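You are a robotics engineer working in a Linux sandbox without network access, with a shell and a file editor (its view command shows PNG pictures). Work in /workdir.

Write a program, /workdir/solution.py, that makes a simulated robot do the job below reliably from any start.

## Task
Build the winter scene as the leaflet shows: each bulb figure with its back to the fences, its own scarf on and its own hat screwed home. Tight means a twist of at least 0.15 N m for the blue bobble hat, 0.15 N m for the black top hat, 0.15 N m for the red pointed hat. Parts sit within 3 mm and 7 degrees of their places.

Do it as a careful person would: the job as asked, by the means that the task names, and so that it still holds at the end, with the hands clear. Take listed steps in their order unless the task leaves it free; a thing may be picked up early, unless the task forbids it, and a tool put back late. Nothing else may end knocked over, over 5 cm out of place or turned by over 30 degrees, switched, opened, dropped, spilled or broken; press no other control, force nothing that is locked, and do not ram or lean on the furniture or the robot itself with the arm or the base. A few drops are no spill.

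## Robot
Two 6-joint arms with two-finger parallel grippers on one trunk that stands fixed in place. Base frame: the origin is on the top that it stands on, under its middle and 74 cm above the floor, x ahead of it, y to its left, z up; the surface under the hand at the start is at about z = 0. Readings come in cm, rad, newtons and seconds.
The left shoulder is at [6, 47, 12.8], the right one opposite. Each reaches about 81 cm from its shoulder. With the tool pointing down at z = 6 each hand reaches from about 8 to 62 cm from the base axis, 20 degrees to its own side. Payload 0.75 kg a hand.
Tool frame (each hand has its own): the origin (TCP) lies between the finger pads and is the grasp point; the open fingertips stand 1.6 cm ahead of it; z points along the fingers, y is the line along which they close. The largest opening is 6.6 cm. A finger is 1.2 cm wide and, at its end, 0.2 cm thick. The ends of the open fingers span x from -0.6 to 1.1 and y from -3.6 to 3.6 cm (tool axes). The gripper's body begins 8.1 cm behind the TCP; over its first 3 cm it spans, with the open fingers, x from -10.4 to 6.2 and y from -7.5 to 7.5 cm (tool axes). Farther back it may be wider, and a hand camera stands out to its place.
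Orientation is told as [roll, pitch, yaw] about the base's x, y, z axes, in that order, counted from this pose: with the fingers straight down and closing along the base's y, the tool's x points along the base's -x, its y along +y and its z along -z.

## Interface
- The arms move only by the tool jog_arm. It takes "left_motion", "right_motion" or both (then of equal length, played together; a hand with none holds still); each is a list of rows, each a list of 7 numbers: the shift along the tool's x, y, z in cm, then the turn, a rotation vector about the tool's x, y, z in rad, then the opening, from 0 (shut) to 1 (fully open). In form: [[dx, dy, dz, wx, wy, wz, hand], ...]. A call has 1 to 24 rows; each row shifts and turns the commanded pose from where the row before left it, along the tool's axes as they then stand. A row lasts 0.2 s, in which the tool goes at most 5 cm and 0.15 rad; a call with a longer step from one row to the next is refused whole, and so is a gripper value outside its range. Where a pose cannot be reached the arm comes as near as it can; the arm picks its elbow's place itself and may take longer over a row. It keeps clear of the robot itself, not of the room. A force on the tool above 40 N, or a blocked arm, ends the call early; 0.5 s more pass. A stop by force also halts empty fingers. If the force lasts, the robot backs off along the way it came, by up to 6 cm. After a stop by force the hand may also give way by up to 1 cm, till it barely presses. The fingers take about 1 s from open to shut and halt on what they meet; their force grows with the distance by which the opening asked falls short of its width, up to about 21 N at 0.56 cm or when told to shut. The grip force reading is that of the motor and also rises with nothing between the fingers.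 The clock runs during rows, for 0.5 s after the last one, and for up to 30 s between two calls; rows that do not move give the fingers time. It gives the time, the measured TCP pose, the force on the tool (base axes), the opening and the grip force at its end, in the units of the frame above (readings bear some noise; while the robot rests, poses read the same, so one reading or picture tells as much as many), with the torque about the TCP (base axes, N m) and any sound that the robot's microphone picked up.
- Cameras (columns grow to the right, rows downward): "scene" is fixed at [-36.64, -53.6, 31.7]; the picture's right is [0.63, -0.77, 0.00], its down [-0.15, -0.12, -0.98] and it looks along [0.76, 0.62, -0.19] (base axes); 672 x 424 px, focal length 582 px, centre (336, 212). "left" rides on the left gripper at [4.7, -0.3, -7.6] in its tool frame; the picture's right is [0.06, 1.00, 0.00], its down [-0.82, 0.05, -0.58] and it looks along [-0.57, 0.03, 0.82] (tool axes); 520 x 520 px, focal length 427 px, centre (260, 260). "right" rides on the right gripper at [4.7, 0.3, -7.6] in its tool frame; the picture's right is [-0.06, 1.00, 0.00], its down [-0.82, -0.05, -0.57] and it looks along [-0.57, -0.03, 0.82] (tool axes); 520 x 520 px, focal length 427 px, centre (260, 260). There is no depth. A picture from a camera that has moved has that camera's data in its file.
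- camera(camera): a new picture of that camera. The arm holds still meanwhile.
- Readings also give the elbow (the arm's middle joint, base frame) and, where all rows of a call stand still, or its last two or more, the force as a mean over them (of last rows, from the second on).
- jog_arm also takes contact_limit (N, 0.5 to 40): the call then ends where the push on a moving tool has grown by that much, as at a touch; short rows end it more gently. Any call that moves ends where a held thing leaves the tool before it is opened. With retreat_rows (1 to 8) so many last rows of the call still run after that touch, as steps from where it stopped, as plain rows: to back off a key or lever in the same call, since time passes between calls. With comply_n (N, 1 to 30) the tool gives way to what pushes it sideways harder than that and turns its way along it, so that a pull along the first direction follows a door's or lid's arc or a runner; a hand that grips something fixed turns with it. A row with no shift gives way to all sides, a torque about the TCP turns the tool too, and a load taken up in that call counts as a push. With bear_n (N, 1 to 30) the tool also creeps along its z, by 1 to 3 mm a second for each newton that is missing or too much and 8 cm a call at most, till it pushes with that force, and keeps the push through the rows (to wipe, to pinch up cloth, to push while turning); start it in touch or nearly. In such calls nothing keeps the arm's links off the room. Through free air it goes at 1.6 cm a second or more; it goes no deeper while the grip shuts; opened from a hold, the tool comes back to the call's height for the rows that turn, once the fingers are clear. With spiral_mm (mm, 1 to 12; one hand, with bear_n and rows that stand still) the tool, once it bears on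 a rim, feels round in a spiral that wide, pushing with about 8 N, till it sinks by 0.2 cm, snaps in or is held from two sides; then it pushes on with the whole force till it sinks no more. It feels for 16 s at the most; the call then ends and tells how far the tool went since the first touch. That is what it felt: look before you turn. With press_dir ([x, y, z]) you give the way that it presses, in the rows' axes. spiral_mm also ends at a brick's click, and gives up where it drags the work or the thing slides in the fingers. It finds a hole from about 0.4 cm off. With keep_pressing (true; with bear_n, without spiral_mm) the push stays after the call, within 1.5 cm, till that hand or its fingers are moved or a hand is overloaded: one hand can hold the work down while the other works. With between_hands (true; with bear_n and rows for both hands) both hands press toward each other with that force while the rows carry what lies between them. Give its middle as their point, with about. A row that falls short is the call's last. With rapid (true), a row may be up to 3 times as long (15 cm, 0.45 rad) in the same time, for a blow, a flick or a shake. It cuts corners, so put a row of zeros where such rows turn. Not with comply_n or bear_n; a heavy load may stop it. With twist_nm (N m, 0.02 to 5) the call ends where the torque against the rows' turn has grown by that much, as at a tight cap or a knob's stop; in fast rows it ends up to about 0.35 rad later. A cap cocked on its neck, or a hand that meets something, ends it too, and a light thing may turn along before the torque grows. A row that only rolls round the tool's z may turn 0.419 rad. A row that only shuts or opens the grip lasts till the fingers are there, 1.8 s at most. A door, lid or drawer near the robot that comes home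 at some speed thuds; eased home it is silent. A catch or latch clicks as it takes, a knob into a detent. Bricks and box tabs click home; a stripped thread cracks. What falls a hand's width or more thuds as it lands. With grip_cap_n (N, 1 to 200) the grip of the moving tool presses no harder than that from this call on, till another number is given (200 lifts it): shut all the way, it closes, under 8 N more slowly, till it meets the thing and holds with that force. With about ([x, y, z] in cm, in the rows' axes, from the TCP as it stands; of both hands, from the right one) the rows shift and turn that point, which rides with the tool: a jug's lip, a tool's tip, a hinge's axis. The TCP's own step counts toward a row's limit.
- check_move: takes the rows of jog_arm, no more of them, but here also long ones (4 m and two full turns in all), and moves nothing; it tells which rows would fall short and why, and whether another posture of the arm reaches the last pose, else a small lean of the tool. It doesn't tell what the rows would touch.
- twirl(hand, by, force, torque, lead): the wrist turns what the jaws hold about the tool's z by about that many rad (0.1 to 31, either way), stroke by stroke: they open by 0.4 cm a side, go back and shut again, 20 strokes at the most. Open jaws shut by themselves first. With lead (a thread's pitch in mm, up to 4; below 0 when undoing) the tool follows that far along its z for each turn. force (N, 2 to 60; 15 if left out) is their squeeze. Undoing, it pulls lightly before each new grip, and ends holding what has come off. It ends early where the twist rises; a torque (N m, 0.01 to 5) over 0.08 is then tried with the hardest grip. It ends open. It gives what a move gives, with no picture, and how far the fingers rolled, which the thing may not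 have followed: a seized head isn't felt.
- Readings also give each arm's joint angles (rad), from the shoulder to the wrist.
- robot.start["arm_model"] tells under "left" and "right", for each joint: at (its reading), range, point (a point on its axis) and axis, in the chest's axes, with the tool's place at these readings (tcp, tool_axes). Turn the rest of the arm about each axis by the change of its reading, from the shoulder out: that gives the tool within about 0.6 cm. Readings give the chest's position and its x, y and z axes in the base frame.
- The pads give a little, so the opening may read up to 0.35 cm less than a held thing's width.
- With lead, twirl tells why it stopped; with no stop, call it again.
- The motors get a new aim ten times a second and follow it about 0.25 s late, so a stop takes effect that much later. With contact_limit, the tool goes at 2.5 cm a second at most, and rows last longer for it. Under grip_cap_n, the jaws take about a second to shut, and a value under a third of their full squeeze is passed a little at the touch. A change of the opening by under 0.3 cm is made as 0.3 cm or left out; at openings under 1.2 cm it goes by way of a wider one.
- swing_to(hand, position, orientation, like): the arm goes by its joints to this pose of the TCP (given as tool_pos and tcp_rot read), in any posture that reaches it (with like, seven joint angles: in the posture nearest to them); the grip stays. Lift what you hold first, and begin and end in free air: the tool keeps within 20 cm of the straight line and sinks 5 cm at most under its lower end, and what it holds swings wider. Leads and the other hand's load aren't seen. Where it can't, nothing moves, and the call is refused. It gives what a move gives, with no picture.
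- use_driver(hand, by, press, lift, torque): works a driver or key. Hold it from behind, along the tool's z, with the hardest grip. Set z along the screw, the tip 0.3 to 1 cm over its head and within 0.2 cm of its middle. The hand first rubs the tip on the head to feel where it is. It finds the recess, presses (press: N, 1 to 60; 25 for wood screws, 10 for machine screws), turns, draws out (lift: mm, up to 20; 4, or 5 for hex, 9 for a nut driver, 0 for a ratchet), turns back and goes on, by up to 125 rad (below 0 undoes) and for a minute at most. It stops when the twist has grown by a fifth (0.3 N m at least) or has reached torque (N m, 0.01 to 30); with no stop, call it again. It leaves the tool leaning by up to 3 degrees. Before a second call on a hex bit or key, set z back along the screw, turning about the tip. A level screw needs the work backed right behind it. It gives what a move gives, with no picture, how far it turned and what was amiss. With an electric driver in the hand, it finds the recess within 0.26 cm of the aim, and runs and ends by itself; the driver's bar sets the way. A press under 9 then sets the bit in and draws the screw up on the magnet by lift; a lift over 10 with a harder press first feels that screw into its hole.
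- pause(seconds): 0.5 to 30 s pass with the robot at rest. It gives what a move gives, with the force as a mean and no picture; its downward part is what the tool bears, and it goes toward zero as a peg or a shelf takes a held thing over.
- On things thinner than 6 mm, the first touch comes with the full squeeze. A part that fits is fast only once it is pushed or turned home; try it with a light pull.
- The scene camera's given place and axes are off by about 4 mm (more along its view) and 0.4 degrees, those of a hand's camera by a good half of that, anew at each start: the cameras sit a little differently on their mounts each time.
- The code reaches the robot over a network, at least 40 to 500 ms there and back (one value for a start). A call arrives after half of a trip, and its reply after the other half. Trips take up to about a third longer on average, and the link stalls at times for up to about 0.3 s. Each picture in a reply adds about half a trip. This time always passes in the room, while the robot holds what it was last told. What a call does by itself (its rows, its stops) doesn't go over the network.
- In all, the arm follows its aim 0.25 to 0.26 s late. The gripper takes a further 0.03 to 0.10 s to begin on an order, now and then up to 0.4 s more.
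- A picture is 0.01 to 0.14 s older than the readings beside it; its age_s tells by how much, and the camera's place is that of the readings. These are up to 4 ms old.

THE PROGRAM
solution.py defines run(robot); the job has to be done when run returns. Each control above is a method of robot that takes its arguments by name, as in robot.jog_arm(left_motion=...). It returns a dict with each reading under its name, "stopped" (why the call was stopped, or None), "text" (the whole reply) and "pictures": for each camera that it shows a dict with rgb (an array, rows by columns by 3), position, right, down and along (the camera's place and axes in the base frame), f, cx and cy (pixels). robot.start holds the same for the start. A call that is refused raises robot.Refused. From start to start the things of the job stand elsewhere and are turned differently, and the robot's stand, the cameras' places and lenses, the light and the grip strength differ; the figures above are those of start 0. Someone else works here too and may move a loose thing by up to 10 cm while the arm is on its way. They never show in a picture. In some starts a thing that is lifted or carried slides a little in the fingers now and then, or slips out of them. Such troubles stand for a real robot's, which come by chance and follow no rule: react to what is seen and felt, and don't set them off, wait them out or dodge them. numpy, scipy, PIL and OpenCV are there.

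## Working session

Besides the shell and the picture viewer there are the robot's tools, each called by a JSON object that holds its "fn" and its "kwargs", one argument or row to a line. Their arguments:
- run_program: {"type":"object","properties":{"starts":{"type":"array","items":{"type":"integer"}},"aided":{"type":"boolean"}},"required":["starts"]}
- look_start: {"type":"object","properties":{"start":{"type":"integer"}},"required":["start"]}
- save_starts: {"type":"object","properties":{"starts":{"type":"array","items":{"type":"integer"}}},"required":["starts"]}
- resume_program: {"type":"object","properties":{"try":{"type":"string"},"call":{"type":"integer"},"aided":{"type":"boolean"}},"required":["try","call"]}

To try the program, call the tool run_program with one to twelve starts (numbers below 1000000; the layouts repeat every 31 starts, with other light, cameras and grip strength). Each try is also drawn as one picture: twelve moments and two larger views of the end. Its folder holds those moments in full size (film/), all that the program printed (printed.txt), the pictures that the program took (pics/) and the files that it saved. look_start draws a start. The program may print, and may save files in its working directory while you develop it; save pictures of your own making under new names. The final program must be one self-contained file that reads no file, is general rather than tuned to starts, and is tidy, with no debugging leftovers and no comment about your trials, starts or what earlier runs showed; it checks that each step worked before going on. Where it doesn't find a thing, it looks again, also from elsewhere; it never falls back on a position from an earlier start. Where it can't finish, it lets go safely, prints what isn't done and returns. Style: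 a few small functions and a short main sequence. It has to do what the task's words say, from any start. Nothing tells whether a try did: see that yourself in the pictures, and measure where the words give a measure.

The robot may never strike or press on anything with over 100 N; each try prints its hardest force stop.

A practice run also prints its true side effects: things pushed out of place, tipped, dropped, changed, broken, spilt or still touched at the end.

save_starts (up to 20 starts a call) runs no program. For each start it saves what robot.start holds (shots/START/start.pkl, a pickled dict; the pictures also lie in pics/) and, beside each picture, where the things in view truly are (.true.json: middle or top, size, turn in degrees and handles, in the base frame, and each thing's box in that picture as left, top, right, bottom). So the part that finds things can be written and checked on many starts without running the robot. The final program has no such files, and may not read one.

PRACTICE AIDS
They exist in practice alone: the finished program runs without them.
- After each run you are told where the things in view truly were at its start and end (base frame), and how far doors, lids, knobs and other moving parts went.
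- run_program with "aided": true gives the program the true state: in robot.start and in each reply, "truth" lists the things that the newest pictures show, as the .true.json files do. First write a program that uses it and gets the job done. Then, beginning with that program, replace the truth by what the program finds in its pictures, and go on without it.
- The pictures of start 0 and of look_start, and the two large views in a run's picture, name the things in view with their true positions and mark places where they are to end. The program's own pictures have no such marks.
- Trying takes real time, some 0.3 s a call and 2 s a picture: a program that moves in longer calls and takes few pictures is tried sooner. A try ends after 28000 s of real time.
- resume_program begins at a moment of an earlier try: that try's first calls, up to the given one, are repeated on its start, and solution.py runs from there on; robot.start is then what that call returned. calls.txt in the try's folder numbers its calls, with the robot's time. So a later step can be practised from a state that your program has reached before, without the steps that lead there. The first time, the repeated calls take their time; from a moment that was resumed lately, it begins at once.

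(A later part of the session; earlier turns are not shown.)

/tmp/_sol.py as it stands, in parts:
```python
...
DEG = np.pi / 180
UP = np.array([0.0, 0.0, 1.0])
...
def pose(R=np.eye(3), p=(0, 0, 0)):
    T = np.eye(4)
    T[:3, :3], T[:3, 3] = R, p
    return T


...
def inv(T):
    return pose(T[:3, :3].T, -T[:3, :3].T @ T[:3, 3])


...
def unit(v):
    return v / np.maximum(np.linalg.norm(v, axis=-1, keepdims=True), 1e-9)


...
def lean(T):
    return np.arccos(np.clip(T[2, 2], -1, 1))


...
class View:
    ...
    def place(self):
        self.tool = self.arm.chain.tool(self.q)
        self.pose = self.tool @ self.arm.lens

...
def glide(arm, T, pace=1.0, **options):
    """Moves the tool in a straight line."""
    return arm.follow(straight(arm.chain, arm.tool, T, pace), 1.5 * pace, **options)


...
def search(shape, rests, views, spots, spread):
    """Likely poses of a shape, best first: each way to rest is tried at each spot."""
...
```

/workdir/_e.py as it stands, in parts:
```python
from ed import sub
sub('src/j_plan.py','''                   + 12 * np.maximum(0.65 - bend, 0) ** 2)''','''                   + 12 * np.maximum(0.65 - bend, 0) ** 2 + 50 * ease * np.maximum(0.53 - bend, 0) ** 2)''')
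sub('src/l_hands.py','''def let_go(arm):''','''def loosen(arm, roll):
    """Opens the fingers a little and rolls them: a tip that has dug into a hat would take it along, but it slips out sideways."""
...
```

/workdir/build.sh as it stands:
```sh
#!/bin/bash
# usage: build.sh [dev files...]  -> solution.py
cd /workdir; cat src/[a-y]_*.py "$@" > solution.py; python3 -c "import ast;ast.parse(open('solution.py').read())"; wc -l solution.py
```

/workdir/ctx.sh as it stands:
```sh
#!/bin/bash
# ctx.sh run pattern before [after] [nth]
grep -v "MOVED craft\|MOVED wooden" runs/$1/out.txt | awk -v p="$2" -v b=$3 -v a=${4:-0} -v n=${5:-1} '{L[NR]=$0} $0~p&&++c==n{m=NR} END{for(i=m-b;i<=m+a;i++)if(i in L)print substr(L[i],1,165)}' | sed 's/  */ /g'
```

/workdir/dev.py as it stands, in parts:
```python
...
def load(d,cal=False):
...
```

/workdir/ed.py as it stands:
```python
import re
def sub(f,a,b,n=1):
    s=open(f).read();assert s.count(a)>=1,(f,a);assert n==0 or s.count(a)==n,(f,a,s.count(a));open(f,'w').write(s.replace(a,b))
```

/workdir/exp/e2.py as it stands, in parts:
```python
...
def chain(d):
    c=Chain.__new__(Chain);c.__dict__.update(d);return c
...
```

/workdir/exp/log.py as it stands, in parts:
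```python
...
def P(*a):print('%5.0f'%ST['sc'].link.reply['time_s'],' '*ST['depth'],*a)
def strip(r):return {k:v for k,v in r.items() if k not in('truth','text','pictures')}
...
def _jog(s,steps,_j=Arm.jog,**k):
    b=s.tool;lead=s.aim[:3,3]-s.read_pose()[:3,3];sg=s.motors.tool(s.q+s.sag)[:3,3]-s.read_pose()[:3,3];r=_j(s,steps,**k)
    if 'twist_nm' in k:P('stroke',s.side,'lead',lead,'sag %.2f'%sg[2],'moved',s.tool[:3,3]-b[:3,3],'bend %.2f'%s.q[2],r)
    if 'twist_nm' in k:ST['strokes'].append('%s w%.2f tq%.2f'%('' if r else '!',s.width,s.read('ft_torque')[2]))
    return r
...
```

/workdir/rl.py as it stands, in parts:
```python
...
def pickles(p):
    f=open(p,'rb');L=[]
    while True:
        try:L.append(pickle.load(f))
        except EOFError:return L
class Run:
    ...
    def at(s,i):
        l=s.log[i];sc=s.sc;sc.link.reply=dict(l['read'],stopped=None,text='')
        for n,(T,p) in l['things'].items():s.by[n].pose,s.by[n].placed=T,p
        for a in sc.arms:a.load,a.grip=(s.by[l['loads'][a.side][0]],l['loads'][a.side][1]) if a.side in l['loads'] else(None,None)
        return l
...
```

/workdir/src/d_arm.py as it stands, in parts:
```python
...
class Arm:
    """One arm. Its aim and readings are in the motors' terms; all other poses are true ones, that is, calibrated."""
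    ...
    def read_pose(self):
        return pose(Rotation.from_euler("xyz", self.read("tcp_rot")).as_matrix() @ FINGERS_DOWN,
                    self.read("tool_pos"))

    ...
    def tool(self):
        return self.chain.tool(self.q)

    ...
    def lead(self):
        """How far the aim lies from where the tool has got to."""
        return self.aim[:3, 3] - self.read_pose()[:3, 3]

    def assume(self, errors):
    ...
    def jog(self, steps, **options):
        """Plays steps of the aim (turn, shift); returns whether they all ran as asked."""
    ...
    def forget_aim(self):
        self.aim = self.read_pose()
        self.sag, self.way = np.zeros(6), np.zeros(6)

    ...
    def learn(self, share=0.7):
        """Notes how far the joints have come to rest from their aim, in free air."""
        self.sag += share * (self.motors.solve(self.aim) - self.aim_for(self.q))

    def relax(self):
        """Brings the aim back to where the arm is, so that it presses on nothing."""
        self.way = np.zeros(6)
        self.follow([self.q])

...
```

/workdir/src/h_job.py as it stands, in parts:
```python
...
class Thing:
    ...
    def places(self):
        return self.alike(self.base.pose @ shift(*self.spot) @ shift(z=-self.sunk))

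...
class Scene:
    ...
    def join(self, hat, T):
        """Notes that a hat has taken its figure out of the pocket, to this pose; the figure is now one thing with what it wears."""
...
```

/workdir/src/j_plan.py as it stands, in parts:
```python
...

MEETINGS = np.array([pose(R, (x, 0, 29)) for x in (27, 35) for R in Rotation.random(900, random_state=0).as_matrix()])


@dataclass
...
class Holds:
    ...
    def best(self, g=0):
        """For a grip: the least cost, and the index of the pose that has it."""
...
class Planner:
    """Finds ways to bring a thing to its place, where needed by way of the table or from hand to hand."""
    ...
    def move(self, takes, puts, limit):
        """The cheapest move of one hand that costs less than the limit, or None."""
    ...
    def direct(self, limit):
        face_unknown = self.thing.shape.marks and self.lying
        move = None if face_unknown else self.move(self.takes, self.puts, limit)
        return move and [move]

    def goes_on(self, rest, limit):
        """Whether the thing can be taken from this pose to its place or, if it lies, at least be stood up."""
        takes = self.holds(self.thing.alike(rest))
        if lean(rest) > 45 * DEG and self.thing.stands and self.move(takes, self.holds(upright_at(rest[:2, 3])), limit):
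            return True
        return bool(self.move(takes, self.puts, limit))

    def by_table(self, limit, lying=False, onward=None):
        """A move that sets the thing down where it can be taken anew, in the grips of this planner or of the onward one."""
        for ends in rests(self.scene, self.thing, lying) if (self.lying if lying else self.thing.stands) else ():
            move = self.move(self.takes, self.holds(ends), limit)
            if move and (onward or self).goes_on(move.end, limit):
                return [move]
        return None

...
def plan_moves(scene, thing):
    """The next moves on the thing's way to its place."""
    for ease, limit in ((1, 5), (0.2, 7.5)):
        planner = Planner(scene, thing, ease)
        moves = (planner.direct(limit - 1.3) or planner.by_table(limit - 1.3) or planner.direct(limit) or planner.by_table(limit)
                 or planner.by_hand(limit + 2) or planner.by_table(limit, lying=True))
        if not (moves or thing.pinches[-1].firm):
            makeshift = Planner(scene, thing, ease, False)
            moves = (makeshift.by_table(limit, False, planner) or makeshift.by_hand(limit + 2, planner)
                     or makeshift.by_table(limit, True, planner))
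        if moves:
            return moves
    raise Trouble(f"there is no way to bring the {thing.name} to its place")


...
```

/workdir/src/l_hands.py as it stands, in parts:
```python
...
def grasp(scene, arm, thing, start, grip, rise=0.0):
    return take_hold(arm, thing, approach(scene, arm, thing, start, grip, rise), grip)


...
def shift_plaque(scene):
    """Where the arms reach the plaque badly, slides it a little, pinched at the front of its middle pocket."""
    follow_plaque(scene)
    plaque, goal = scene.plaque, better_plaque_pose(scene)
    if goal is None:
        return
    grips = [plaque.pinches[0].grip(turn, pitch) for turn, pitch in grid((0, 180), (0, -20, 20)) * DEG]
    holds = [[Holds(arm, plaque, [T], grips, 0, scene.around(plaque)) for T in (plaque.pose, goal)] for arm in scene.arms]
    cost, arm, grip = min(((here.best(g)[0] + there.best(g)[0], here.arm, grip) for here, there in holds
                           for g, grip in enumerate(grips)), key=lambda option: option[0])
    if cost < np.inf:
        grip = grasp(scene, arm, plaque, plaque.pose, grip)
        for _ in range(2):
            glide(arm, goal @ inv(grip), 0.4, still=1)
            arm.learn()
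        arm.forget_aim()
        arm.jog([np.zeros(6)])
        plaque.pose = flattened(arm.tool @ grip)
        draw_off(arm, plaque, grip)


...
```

```bash
cd /workdir; python3 - <<'E'
from ed import sub
sub('src/d_arm.py','''        """How far the aim lies from where the tool has got to."""
        return self.aim[:3, 3] - self.read_pose()[:3, 3]
''','''        """How far the aim lies from where it would hold the tool still."""
        return (self.aim - self.motors.tool(self.q + self.sag))[:3, 3]
''')
sub('src/l_hands.py','''        grip = grasp(scene, arm, plaque, plaque.pose, grip)
        for _ in range(2):
            glide(arm, goal @ inv(grip), 0.4, still=1)
            arm.learn()
        arm.forget_aim()
        arm.jog([np.zeros(6)])
''','''        grip = grasp(scene, arm, plaque, plaque.pose, grip)
        free_sag = arm.sag.copy()
        for _ in range(2):
            glide(arm, goal @ inv(grip), 0.4, still=1)
            arm.learn()
        arm.sag = free_sag
        arm.relax()
''')
sub('exp/log.py',"lead=s.aim[:3,3]-s.read_pose()[:3,3];sg=","lead=s.lead;sg=")
E
cat dev.py | head -30; cat > _l.py <<'E'
from rl import *
R=Run('090_start192');sc=R.sc
S=[s for s in pickles(R.d+'/states.pkl') if s['thing']=='pointed hat']
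R.at(154)
for s in S[:3]:
    for t,x in zip((sc.plaque,*sc.things),s['things']):t.__dict__.update(x)
    th=R.by['pointed hat'];print('pose',th.pose[:3,3],th.pose[:3,2],th.tries,th.troubles,'place',th.places()[0][:3,3])
    for ease,limit in((1,5),(.2,7.5)):
        p=Planner(sc,th,ease)
        print(ease,'takes',[min(h.best(g)[0] for g in range(len(p.grips))) for h in p.takes],'puts',[min(h.best(g)[0] for g in range(len(p.grips))) for h in p.puts])
        for h in p.takes+p.puts:print('  ',h.arm.side,[(round(180-lean(p.grips[g])/DEG),round(h.best(g)[0],1)) for g in range(len(p.grips)) if h.best(g)[0]<99])
        for n,f in(('direct',lambda:p.direct(limit)),('table',lambda:p.by_table(limit)),('lying',lambda:p.by_table(limit,True))):
            m=f();print('  ',n,m and (m[0].arm.side,round(180-lean(m[0].grip)/DEG),m[0].end[:3,3].round(1),m[0].end[:3,2].round(2)))
E
python3 _l.py
```

```text
import glob,pickle,sys,time,json,os
import numpy as np
src=''.join(open(f).read() for f in sorted(glob.glob('/workdir/src/[a-y]_*.py')))
open('/tmp/_sol.py','w').write(src)
exec(compile(src,'/tmp/_sol.py','exec'))
from mont import mont
np.set_printoptions(precision=2,suppress=True,linewidth=170)
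class Fake:
    def __init__(s,start): s.start=start
def arms_for(start):
    r=Fake(start);return {s:Arm(Link(r),s) for s in('left','right')}
def view_of(A,l):
    a=A[l['side']];a.link.reply=l['read'];p=dict(l['pic'])
    if p['rgb'].ndim<3:p['rgb']=cv2.imdecode(p['rgb'],1)
    v=View(a,p);o=other(A,l);v.tools={a:a.tool,o:o.tool};v.robot=o.pieces()+a.pieces()[3:5]+[(ARM_BASE,shift(6,y)) for y in(47,-47)];return v
def draw(view,pieces,scale=1,im=None,col=(0,255,0),hide=True):
    if im is None: im=cv2.resize(view.rgb[:,:,::-1],None,fx=scale,fy=scale,interpolation=cv2.INTER_CUBIC)
    for shape,T in pieces:
        P,N,_=shape.outline(carry(inv(T),view.eye));W=carry(T,P)
        ok=~hidden(view.eye,W+.12*N@T[:3,:3].T,[(shape,T)]) if hide and shape is not PLAQUE else np.ones(len(W),bool)
        ok&=(W-view.eye)@view.pose[:3,2]>.5
        for u in ((view.pixels(W[ok])+.5)*scale).astype(int):
            if 0<=u[0]<im.shape[1] and 0<=u[1]<im.shape[0]: im[u[1]:u[1]+1+(scale>1),u[0]:u[0]+1+(scale>1)]=col
    return im
def calib_log(A,log,verbose=True):
    S=[];pl=None
    for l in log:
        v=view_of(A,l);t=time.time();f=sight_plaque(v,pl)
        if f is None:
            if verbose:print('miss')
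pose [ 48.24 -31.53   3.48] [ 0.51  0.71 -0.49] 1 0 place [42.79 -4.31 10.77]
1 takes [inf, np.float64(0.4674663565947098)] puts [np.float64(0.16458544999930463), np.float64(0.026304980914595003)]
   left []
   right [(100, np.float64(1.3)), (110, np.float64(0.5))]
   left [(90, np.float64(1.5)), (80, np.float64(1.2)), (70, np.float64(0.9)), (60, np.float64(0.7)), (50, np.float64(0.5)), (40, np.float64(0.3)), (30, np.float64(0.2)), (20, np.float64(6.0)), (30, np.float64(0.2)), (40, np.float64(0.3)), (50, np.float64(0.5)), (60, np.float64(0.7)), (70, np.float64(0.9)), (80, np.float64(1.4))]
   right [(90, np.float64(1.5)), (80, np.float64(1.2)), (70, np.float64(0.9)), (60, np.float64(0.7)), (50, np.float64(0.5)), (40, np.float64(0.3)), (30, np.float64(0.2)), (20, np.float64(0.1)), (10, np.float64(0.0)), (10, np.float64(0.1)), (20, np.float64(0.1)), (30, np.float64(0.2)), (40, np.float64(0.3)), (50, np.float64(0.5)), (60, np.float64(0.7)), (70, np.float64(0.9)), (80, np.float64(1.2)), (90, np.float64(2.2))]
   direct None
   table None
   lying ('right', 110, array([ 39. , -17.9,   2.3]), array([ 0.  ,  0.95, -0.31]))
0.2 takes [inf, np.float64(0.4674663565947098)] puts [np.float64(0.16458544999930463), np.float64(0.026304980914595003)]
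   left []
   right [(90, np.float64(3.0)), (100, np.float64(1.3)), (110, np.float64(0.5))]
   left [(90, np.float64(1.5)), (80, np.float64(1.2)), (70, np.float64(0.9)), (60, np.float64(0.7)), (50, np.float64(0.5)), (40, np.float64(0.3)), (30, np.float64(0.2)), (20, np.float64(3.1)), (20, np.float64(3.1)), (30, np.float64(0.2)), (40, np.float64(0.3)), (50, np.float64(0.5)), (60, np.float64(0.7)), (70, np.float64(0.9)), (80, np.float64(1.4))]
   right [(90, np.float64(1.5)), (80, np.float64(1.2)), (70, np.float64(0.9)), (60, np.float64(0.7)), (50, np.float64(0.5)), (40, np.float64(0.3)), (30, np.float64(0.2)), (20, np.float64(0.1)), (10, np.float64(0.0)), (10, np.float64(0.1)), (20, np.float64(0.1)), (30, np.float64(0.2)), (40, np.float64(0.3)), (50, np.float64(0.5)), (60, np.float64(0.7)), (70, np.float64(0.9)), (80, np.float64(1.2)), (90, np.float64(2.2))]
   direct ('right', 90, array([42.8, -4.3, 10.8]), array([-0., -0.,  1.]))
   table None
   lying ('right', 100, array([ 39. , -12.1,   2.3]), array([ 0.  , -0.95, -0.31]))
pose [ 39.05 -17.84   2.38] [ 0.    0.95 -0.31] 2 0 place [42.79 -4.31 10.77]
1 takes [inf, np.float64(0.06433800005803984)] puts [np.float64(0.16458544999930463), np.float64(0.026304980914595003)]
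   left []
   right [(90, np.float64(1.1)), (100, np.float64(0.4)), (110, np.float64(0.1))]
   left [(90, np.float64(1.5)), (80, np.float64(1.2)), (70, np.float64(0.9)), (60, np.float64(0.7)), (50, np.float64(0.5)), (40, np.float64(0.3)), (30, np.float64(0.2)), (20, np.float64(6.0)), (30, np.float64(0.2)), (40, np.float64(0.3)), (50, np.float64(0.5)), (60, np.float64(0.7)), (70, np.float64(0.9)), (80, np.float64(1.4))]
   right [(90, np.float64(1.5)), (80, np.float64(1.2)), (70, np.float64(0.9)), (60, np.float64(0.7)), (50, np.float64(0.5)), (40, np.float64(0.3)), (30, np.float64(0.2)), (20, np.float64(0.1)), (10, np.float64(0.0)), (10, np.float64(0.1)), (20, np.float64(0.1)), (30, np.float64(0.2)), (40, np.float64(0.3)), (50, np.float64(0.5)), (60, np.float64(0.7)), (70, np.float64(0.9)), (80, np.float64(1.2)), (90, np.float64(2.2))]
   direct ('right', 90, array([42.8, -4.3, 10.8]), array([-0., -0.,  1.]))
   table None
   lying ('right', 90, array([ 39. , -12.1,   2.3]), array([ 0.  , -0.95, -0.31]))
0.2 takes [inf, np.float64(0.06433800005803984)] puts [np.float64(0.16458544999930463), np.float64(0.026304980914595003)]
   left []
   right [(90, np.float64(1.1)), (100, np.float64(0.4)), (110, np.float64(0.1))]
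   left [(90, np.float64(1.5)), (80, np.float64(1.2)), (70, np.float64(0.9)), (60, np.float64(0.7)), (50, np.float64(0.5)), (40, np.float64(0.3)), (30, np.float64(0.2)), (20, np.float64(3.1)), (20, np.float64(3.1)), (30, np.float64(0.2)), (40, np.float64(0.3)), (50, np.float64(0.5)), (60, np.float64(0.7)), (70, np.float64(0.9)), (80, np.float64(1.4))]
   right [(90, np.float64(1.5)), (80, np.float64(1.2)), (70, np.float64(0.9)), (60, np.float64(0.7)), (50, np.float64(0.5)), (40, np.float64(0.3)), (30, np.float64(0.2)), (20, np.float64(0.1)), (10, np.float64(0.0)), (10, np.float64(0.1)), (20, np.float64(0.1)), (30, np.float64(0.2)), (40, np.float64(0.3)), (50, np.float64(0.5)), (60, np.float64(0.7)), (70, np.float64(0.9)), (80, np.float64(1.2)), (90, np.float64(2.2))]
   direct ('right', 90, array([42.8, -4.3, 10.8]), array([-0., -0.,  1.]))
   table None
   lying ('right', 100, array([ 39. , -12.1,   2.3]), array([ 0.  , -0.95, -0.31]))
pose [ 39.26 -17.66   2.4 ] [ 0.    0.95 -0.31] 3 0 place [42.79 -4.31 10.77]
1 takes [inf, np.float64(0.05582615871950973)] puts [np.float64(0.16458544999930477), np.float64(0.026304980914594593)]
   left []
   right [(100, np.float64(0.3)), (110, np.float64(0.1))]
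   left [(90, np.float64(1.5)), (80, np.float64(1.2)), (70, np.float64(0.9)), (60, np.float64(0.7)), (50, np.float64(0.5)), (40, np.float64(0.3)), (30, np.float64(0.2)), (20, np.float64(6.0)), (30, np.float64(0.2)), (40, np.float64(0.3)), (50, np.float64(0.5)), (60, np.float64(0.7)), (70, np.float64(0.9)), (80, np.float64(1.4))]
   right [(90, np.float64(1.5)), (80, np.float64(1.2)), (70, np.float64(0.9)), (60, np.float64(0.7)), (50, np.float64(0.5)), (40, np.float64(0.3)), (30, np.float64(0.2)), (20, np.float64(0.1)), (10, np.float64(0.0)), (10, np.float64(0.1)), (20, np.float64(0.1)), (30, np.float64(0.2)), (40, np.float64(0.3)), (50, np.float64(0.5)), (60, np.float64(0.7)), (70, np.float64(0.9)), (80, np.float64(1.2)), (90, np.float64(2.2))]
   direct None
   table None
   lying ('right', 110, array([ 39. , -17.9,   2.3]), array([ 0.  ,  0.95, -0.31]))
0.2 takes [inf, np.float64(0.05582615871950973)] puts [np.float64(0.16458544999930477), np.float64(0.026304980914594593)]
   left []
   right [(90, np.float64(1.2)), (100, np.float64(0.3)), (110, np.float64(0.1))]
   left [(90, np.float64(1.5)), (80, np.float64(1.2)), (70, np.float64(0.9)), (60, np.float64(0.7)), (50, np.float64(0.5)), (40, np.float64(0.3)), (30, np.float64(0.2)), (20, np.float64(3.1)), (20, np.float64(3.1)), (30, np.float64(0.2)), (40, np.float64(0.3)), (50, np.float64(0.5)), (60, np.float64(0.7)), (70, np.float64(0.9)), (80, np.float64(1.4))]
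   right [(90, np.float64(1.5)), (80, np.float64(1.2)), (70, np.float64(0.9)), (60, np.float64(0.7)), (50, np.float64(0.5)), (40, np.float64(0.3)), (30, np.float64(0.2)), (20, np.float64(0.1)), (10, np.float64(0.0)), (10, np.float64(0.1)), (20, np.float64(0.1)), (30, np.float64(0.2)), (40, np.float64(0.3)), (50, np.float64(0.5)), (60, np.float64(0.7)), (70, np.float64(0.9)), (80, np.float64(1.2)), (90, np.float64(2.2))]
   direct ('right', 90, array([42.8, -4.3, 10.8]), array([-0., -0.,  1.]))
   table None
   lying ('right', 100, array([ 39. , -12.1,   2.3]), array([ 0.  , -0.95, -0.31]))
```

```bash
cd /workdir; python3 - <<'E'
from ed import sub
sub('src/j_plan.py','''            if move and (onward or self).goes_on(move.end, limit):
''','''            if move and (onward or self).goes_on(move.end, limit - SPARE * lying):
''')
sub('src/j_plan.py','''    for ease, limit in ((1, 5), (0.2, 7.5)):
        planner = Planner(scene, thing, ease)
        moves = (planner.direct(limit - 1.3) or planner.by_table(limit - 1.3) or planner.direct(limit) or planner.by_table(limit)
''','''    for ease, limit in ((1, 5), (0.2, 7.5))[thing.tries > 5:]:
        planner = Planner(scene, thing, ease)
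        moves = (planner.direct(limit - SPARE) or planner.by_table(limit - SPARE) or planner.direct(limit) or planner.by_table(limit)
''')
sub('src/j_plan.py','''    """The next moves on the thing's way to its place."""
''','''    """The next moves on the thing's way to its place: easy ones if there are any, unless they have long led nowhere."""
''')
sub('src/j_plan.py','''random_state=0).as_matrix()])
''','''random_state=0).as_matrix()])
SPARE = 1.3  # a move that costs this much less than the limit is a safe one
''')
E
sed -i 's/^        for h in p.takes+p.puts.*$//' _l.py; python3 _l.py | grep "pose\|lying"; nproc; (python3 _p1.py "range(0,16)" > _pa.txt 2>&1 &  python3 _p1.py "range(16,31)" > _pb.txt 2>&1; wait); cat _pa.txt _pb.txt | cut -c1-220
```

```text
pose [ 48.24 -31.53   3.48] [ 0.51  0.71 -0.49] 1 0 place [42.79 -4.31 10.77]
   lying ('right', 100, array([ 45. , -12.1,   2.3]), array([ 0.  , -0.95, -0.31]))
   lying ('right', 100, array([ 39. , -12.1,   2.3]), array([ 0.  , -0.95, -0.31]))
pose [ 39.05 -17.84   2.38] [ 0.    0.95 -0.31] 2 0 place [42.79 -4.31 10.77]
   lying ('right', 90, array([ 39. , -12.1,   2.3]), array([ 0.  , -0.95, -0.31]))
   lying ('right', 100, array([ 39. , -12.1,   2.3]), array([ 0.  , -0.95, -0.31]))
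pose [ 39.26 -17.66   2.4 ] [ 0.    0.95 -0.31] 3 0 place [42.79 -4.31 10.77]
   lying ('right', 100, array([ 45. , -12.1,   2.3]), array([ 0.  , -0.95, -0.31]))
   lying ('right', 100, array([ 39. , -12.1,   2.3]), array([ 0.  , -0.95, -0.31]))
2
0 plaque 0.03>0.12 by [3.7 1.5] 0 5s
1 plaque 0.01>0.10 by [3.8 1.3] 0 6s
2 plaque -0.00>0.09 by [ 3.9 -1.2] 0 5s
3 plaque 0.00>0.11 by [3.7 1.6] 0 | pointed hat r110>L[19. -4.  2.] r60 6s
4 elf l90>[56. 46.  0.] l0 6s
5 left fence l0@-1.4,5.0 BEND0.67 4s
6 plaque -0.20>0.13 by [-1.7 -1.1] 0 4s
7 right fence l0@-1.4,5.0 BEND0.69 5s
8 plaque 0.08>0.12 by [ 1.8 -0.4] 0 4s
9 plaque 0.03>0.12 by [3.8 1.3] 0 5s
10 pointed hat r110>L[19. -4.  2.] r60 4s
11  4s
12 right tree l90@0.0,3.5>[35.  0. 29.] r0 6s
13  4s
14 penguin l100>L[58. 37.  4.] (5s) l80>[52. 44.  0.] l0 | elf l80>[52. 46.  0.] l0 | yellow scarf r10@0.0,1.1>[18.  3.  0.] l10@0.0,1.1 13s
15  3s
16 left fence l60@-3.1,5.0>[35.  0. 29.] r0 | right tree l50@-0.0,3.5>[35.  0. 29.] r20 (4s) 10s
17  5s
18 pointed hat FAIL(2s) | pointed hat FAIL(2s) 9s
19 yellow scarf r0@0.0,1.1>[18. -8.  0.] l20@0.0,1.1 | bobble hat r50 BEND0.69 6s
20 plaque 0.06>0.12 by [2.5 0.7] 0 | pointed hat r100>L[18. -4.  2.] r60 5s
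21  4s
22 plaque 0.07>0.12 by [2.1 0.3] 0 | snowman l120>L[37. 25.  4.] (5s) l70>[39. 21.  0.] l0 10s
23 elf l80>[18.  0.  0.] r10 5s
24 plaque 0.07>0.12 by [2.4 0.5] 0 | pointed hat r110>L[18. -8.  2.] r60 | left tree l110@0.0,3.5>L[27.  0. 29.] r30 7s
25  2s
26 pointed hat r80>L[14.  1.  2.] (4s) l80 9s
27 yellow scarf r0@0.0,1.1>[19. -7.  0.] l10@0.0,1.1 | right fence l0@-1.4,5.0 BEND0.70 8s
28 plaque 0.05>0.12 by [2.8 1.5] 0 5s
29  3s
30  6s
```

```bash
cd /workdir; ./ctx.sh 090_start192 "== elf 1" 0 75 | grep -v "MOVED\|near\|review" | grep -v " base " | cut -c1-130 | head -52; grep -n "slack\|cal " runs/090_start192/out.txt
```

```text
 492 == elf 1 cpu114 real740 mem417 call213
 509 plan left p30 @[-0. 0. 10.2] in
 514 last 59 m0.50(l0.20 s0.66 n69) [ 0.06 -0.04 -0.02] Terr[-0.35 0.05 -0.17] tilt 0/0 yaw7
 520 grasp left 2.51 [ 0.01 -0.02 0.03]
 535 ease True [0.32 0.01 0.5 ]
 547 load [61, 62, 63] s0.66 n270 d[-0.07 -0.02 0.2 ] t0.2 y-5.6 Tmm[-0.6 -0.5 0.1] tilt 0/0 yaw1
 579 lineup 32s d[-0.05 0.02 0.02] t0.5 y-0.1
 585 BLOCKED d[ 0.05 -0.31 1.09] t1.2 y-0.3
 600 load [64, 65, 66] s0.67 n276 d[ 0.1 -0.27 0. ] t1.6 y-0.9 Tmm[ 0.1 -0.6 -0.1] tilt 2/2 yaw0
 610 lineup 11s d[0. 0.01 0.07] t0.4 y-0.2
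 616 BLOCKED d[ 0.03 -0.25 1.12] t0.2 y-0.4
 630 load [67, 68, 69] s0.66 n272 d[ 0.14 -0.14 -0.01] t1.2 y-1.1 Tmm[ 0.1 -0.7 0.2] tilt 1/1 yaw-0
 652 lineup 22s d[-0.05 -0.01 -0.03] t0.5 y-0.4
 657 BLOCKED d[ 0.03 -0.3 1.12] t0.9 y-0.5
 675 load [70, 71, 72] s0.64 n239 d[ 0.15 -0.14 -0.01] t1.2 y-2.7 Tmm[-0.2 -0.4 -0. ] tilt 2/1 yaw-3
 713 lineup 38s d[ 0. 0.04 -0.03] t0.2 y-0.4
 717 BLOCKED d[ 0.18 -0.22 1.15] t0.9 y-0.6
 720 ease True [ 0.48 -0.05 0.34]
 732 load [73, 74, 75] s0.65 n263 d[-0.16 0.24 -0.02] t2.1 y2.5 Tmm[ 0.7 -0.5 -0.2] tilt 1/1 yaw1
 766 lineup 34s d[-0.07 -0. 0.08] t0.4 y-0.2
 770 BLOCKED d[-0.08 -0.21 1.16] t0.5 y-0.1
 785 load [76, 77, 78] s0.65 n255 d[-0.03 0.07 -0.04] t0.6 y-2.6 Tmm[ 0.3 0.2 -0.5] tilt 1/1 yaw-1
 800 lineup 15s d[ 0.03 0.01 -0.05] t0.2 y-0.1
 804 BLOCKED d[ 0.19 -0.29 1.05] t0.6 y-0.3
 821 load [79, 80, 81] s0.64 n254 d[ 0.14 -0.11 -0. ] t0.9 y-3.1 Tmm[ 0.5 -0.8 -0.3] tilt 1/1 yaw-3
 839 lineup 17s d[ 0.01 0.04 -0.04] t0.3 y0.3
 844 BLOCKED d[ 0.17 -0.16 0.94] t1.1 y-0.2
 860 load [82, 83, 84] s0.61 n249 d[ 0.21 -0.39 0.01] t3.0 y-1.9 Tmm[ 0.4 0.1 -0.2] tilt 3/3 yaw-3
 876 lineup 16s d[ 0. 0.02 -0.05] t0.4 y-0.2
 881 BLOCKED d[ 0.07 -0.21 1.08] t0.4 y-0.3
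 896 load [85, 86, 87] s0.67 n254 d[-0.21 0.07 0.04] t2.2 y3.8 Tmm[-0.1 -1.7 0.4] tilt 3/1 yaw1
 937 lineup 42s d[ 0.02 -0.04 0.25] t0.2 y0.1
 943 BLOCKED d[ 0.21 -0.23 1.21] t0.7 y-0.2
 958 load [88, 89, 90] s0.66 n235 d[ 0.12 -0.07 -0.01] t1.8 y-1.0 Tmm[-0.1 -0.6 0.5] tilt 2/1 yaw-0
 999 lineup 41s d[ 0.09 0.12 -0.27] t0.4 y0.3
 1002 BLOCKED d[ 0.18 -0.12 1.09] t1.0 y0.2
Trying again: the elf does not go into its place.
 1014 ease True [-0.33 0.02 -0.65]
 1031 load [92, 93, 94] s0.64 n227 d[-0.15 0.31 -0.01] t1.0 y-0.9 Tmm[-0.3 0.4 0.3] tilt 1/3 yaw0
 1048 lineup 17s d[ 0.02 -0.03 0.08] t0.2 y-0.1
 1060 home d[ 0.21 -0.31 0.07] t0.9 y-0.4 [ 5.2 -7.9 10.1] 2.43
 1065 == elf 2 cpu147 real1092 mem417 call487
 1074 == yellow scarf 1 cpu149 real1098 mem417 call491
 1087 plan right p0 @[0. 0. 1.] in
 1095 last 99 m0.42(l0.24 s0.50 n53) [ 0.04 -0. 0.01] Terr[ 0.37 -0.09 -0.07] tilt 0/0
 1101 grasp right 5.67 [0.01 0. 0.04]
 1138 load [101, 102, 103] s0.48 n101 d[ 0.19 -0.3 0.17] t0.6 y-0.0 Tmm[-1.4 -1.1 0.7] tilt 0/0
 1156 home d[ 0.17 -0.05 0.06] t0.7 y0.6 [ 0.6 -0.9 12. ] 5.59
 1160 == yellow scarf 2 cpu155 real1144 mem417 call535
 1170 == red scarf 1 cpu156 real1148 mem417 call539
 1181 plan right p0 @[0. 0. 1.] in
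 1185 last 108 m0.68(l0.38 s0.66 n69) [0.01 0.01 0.01] Terr[ 0.21 -0.09 -0.04] tilt 0/0
1:  102   cal 16 miss 2.7 [33.89 -2.52] 17.2 G [0.04 0.68]
17:  247  slack -0.189 ('-> 0.124', 'd[-1.  -1.5  0. ] t0.0 y0.0')
```

```bash
cd /workdir; python3 - <<'E'
import glob,re
for d in sorted(glob.glob('runs/090_start*')):
    cur=None;out={}
    for l in open(d+'/out.txt'):
        m=re.search(r'== (.*?) (\d+) cpu',l)
        if m:cur=m.group(1)
        if ' plan ' in l:pl=l.split('plan')[1].split('@')[0].strip()
        if 'BLOCKED' in l or 'NOT HOME' in l:out[cur+' '+pl]=out.get(cur+' '+pl,0)+1
    print(d[5:],out)
E
cat _b.py | head -30
```

```text
090_start183 {'snowman left p0': 1, 'elf left p0': 1, 'left fence left p30': 1}
090_start184 {'penguin left p0': 1, 'elf left p10': 1}
090_start185 {'snowman left p0': 2, 'yellow scarf right p20': 1, 'purple scarf right p20': 1}
090_start186 {'penguin left p0': 3}
090_start187 {}
090_start188 {'snowman left p10': 1}
090_start189 {'yellow scarf right p30': 2, 'pointed hat right p70': 1, 'right tree left p0': 3}
090_start190 {'right tree left p0': 4}
090_start191 {'left tree left p20': 1}
090_start192 {'elf left p30': 10}
090_start193 {'elf left p10': 2, 'bobble hat right p50': 2, 'right tree left p40': 4}
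090_start194 {'left fence left p30': 1}
import pickle,re,glob,sys,collections,numpy as np
rows=[]
for d in sorted(sum((glob.glob(f'runs/{n}_start*') for n in sys.argv[1:]),[])):
    R=[];f=open(d+'/log.pkl','rb')
    try:
        while 1:r=pickle.load(f);R.append({s:r['read'][s+'_joint angles'] for s in r['loads']})
    except EOFError:pass
    L=open(d+'/out.txt').read().split('\n');th=None
    for i,l in enumerate(L):
        m=re.search(r'== (.*?) \d+ cpu',l)
        if m:th=m[1].split()[-1]
        m=re.search(r'load \[.*?(\d+)\]',l)
        if m and 'base' in L[i-1]:
            nxt=next((x for x in L[i+1:i+12] if re.search('BLOCKED|NOT HOME| home |Trying| load ',x)),'')
            if ' load ' in nxt or not R[int(m[1])]:continue
            q=list(R[int(m[1])].values())[0];rows.append((th if th in('hat','scarf','tree','fence') else 'figure',q[3],' home ' in nxt))
for k in('figure','scarf','hat','fence','tree'):
    print(k,[(lo,'%d/%d'%(sum(r[2] for r in rows if r[0]==k and lo<=r[1]<hi),sum(r[0]==k and lo<=r[1]<hi for r in rows))) for lo,hi in zip((0,.55,.7,.9,1.2,1.6),(.55,.7,.9,1.2,1.6,3))])
s=pickle.load(open(d+'/start.pkl','rb'));m=s['arm_model']['left'];u=np.array(m['point'][3])-m['point'][1];print('crook',np.arctan2(np.hypot(*u[:2]),u[2])*np.sign(u[0])-m['at'][1])
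```

```bash
cd /workdir; cat >> exp/log.py <<'E'
def _slide(s,offsets,_s=Arm.slide,**k):
    r=_s(s,offsets,**k)
    if 'trace' in ST and s.load:ST['trace'].append(s.tool@s.grip)
    return r
Arm.slide=_slide
def _sink(a,depth,slack,_k=sink):
    if not a.load or slack!=.45:return _k(a,depth,slack)
    T0=a.tool@a.grip;ST['trace']=[];q0=a.q
    try:r=_k(a,depth,slack)
    finally:tr=ST.pop('trace')
    o=unit((T0[:3,3]-a.chain.shoulder)*[1,1,0]);B=np.array([o,np.cross(UP,o),UP])
    P('sinktrace',r,a.load.name.split()[-1],'bend %.2f'%q0[2],' '.join('%.2f,%.2f,%.2f'%tuple(B@(T-T0)[:3,3]) for T in tr));return r
sink=_sink
E
./build.sh src/z_main.py exp/log.py
```

```text
2570 solution.py
```

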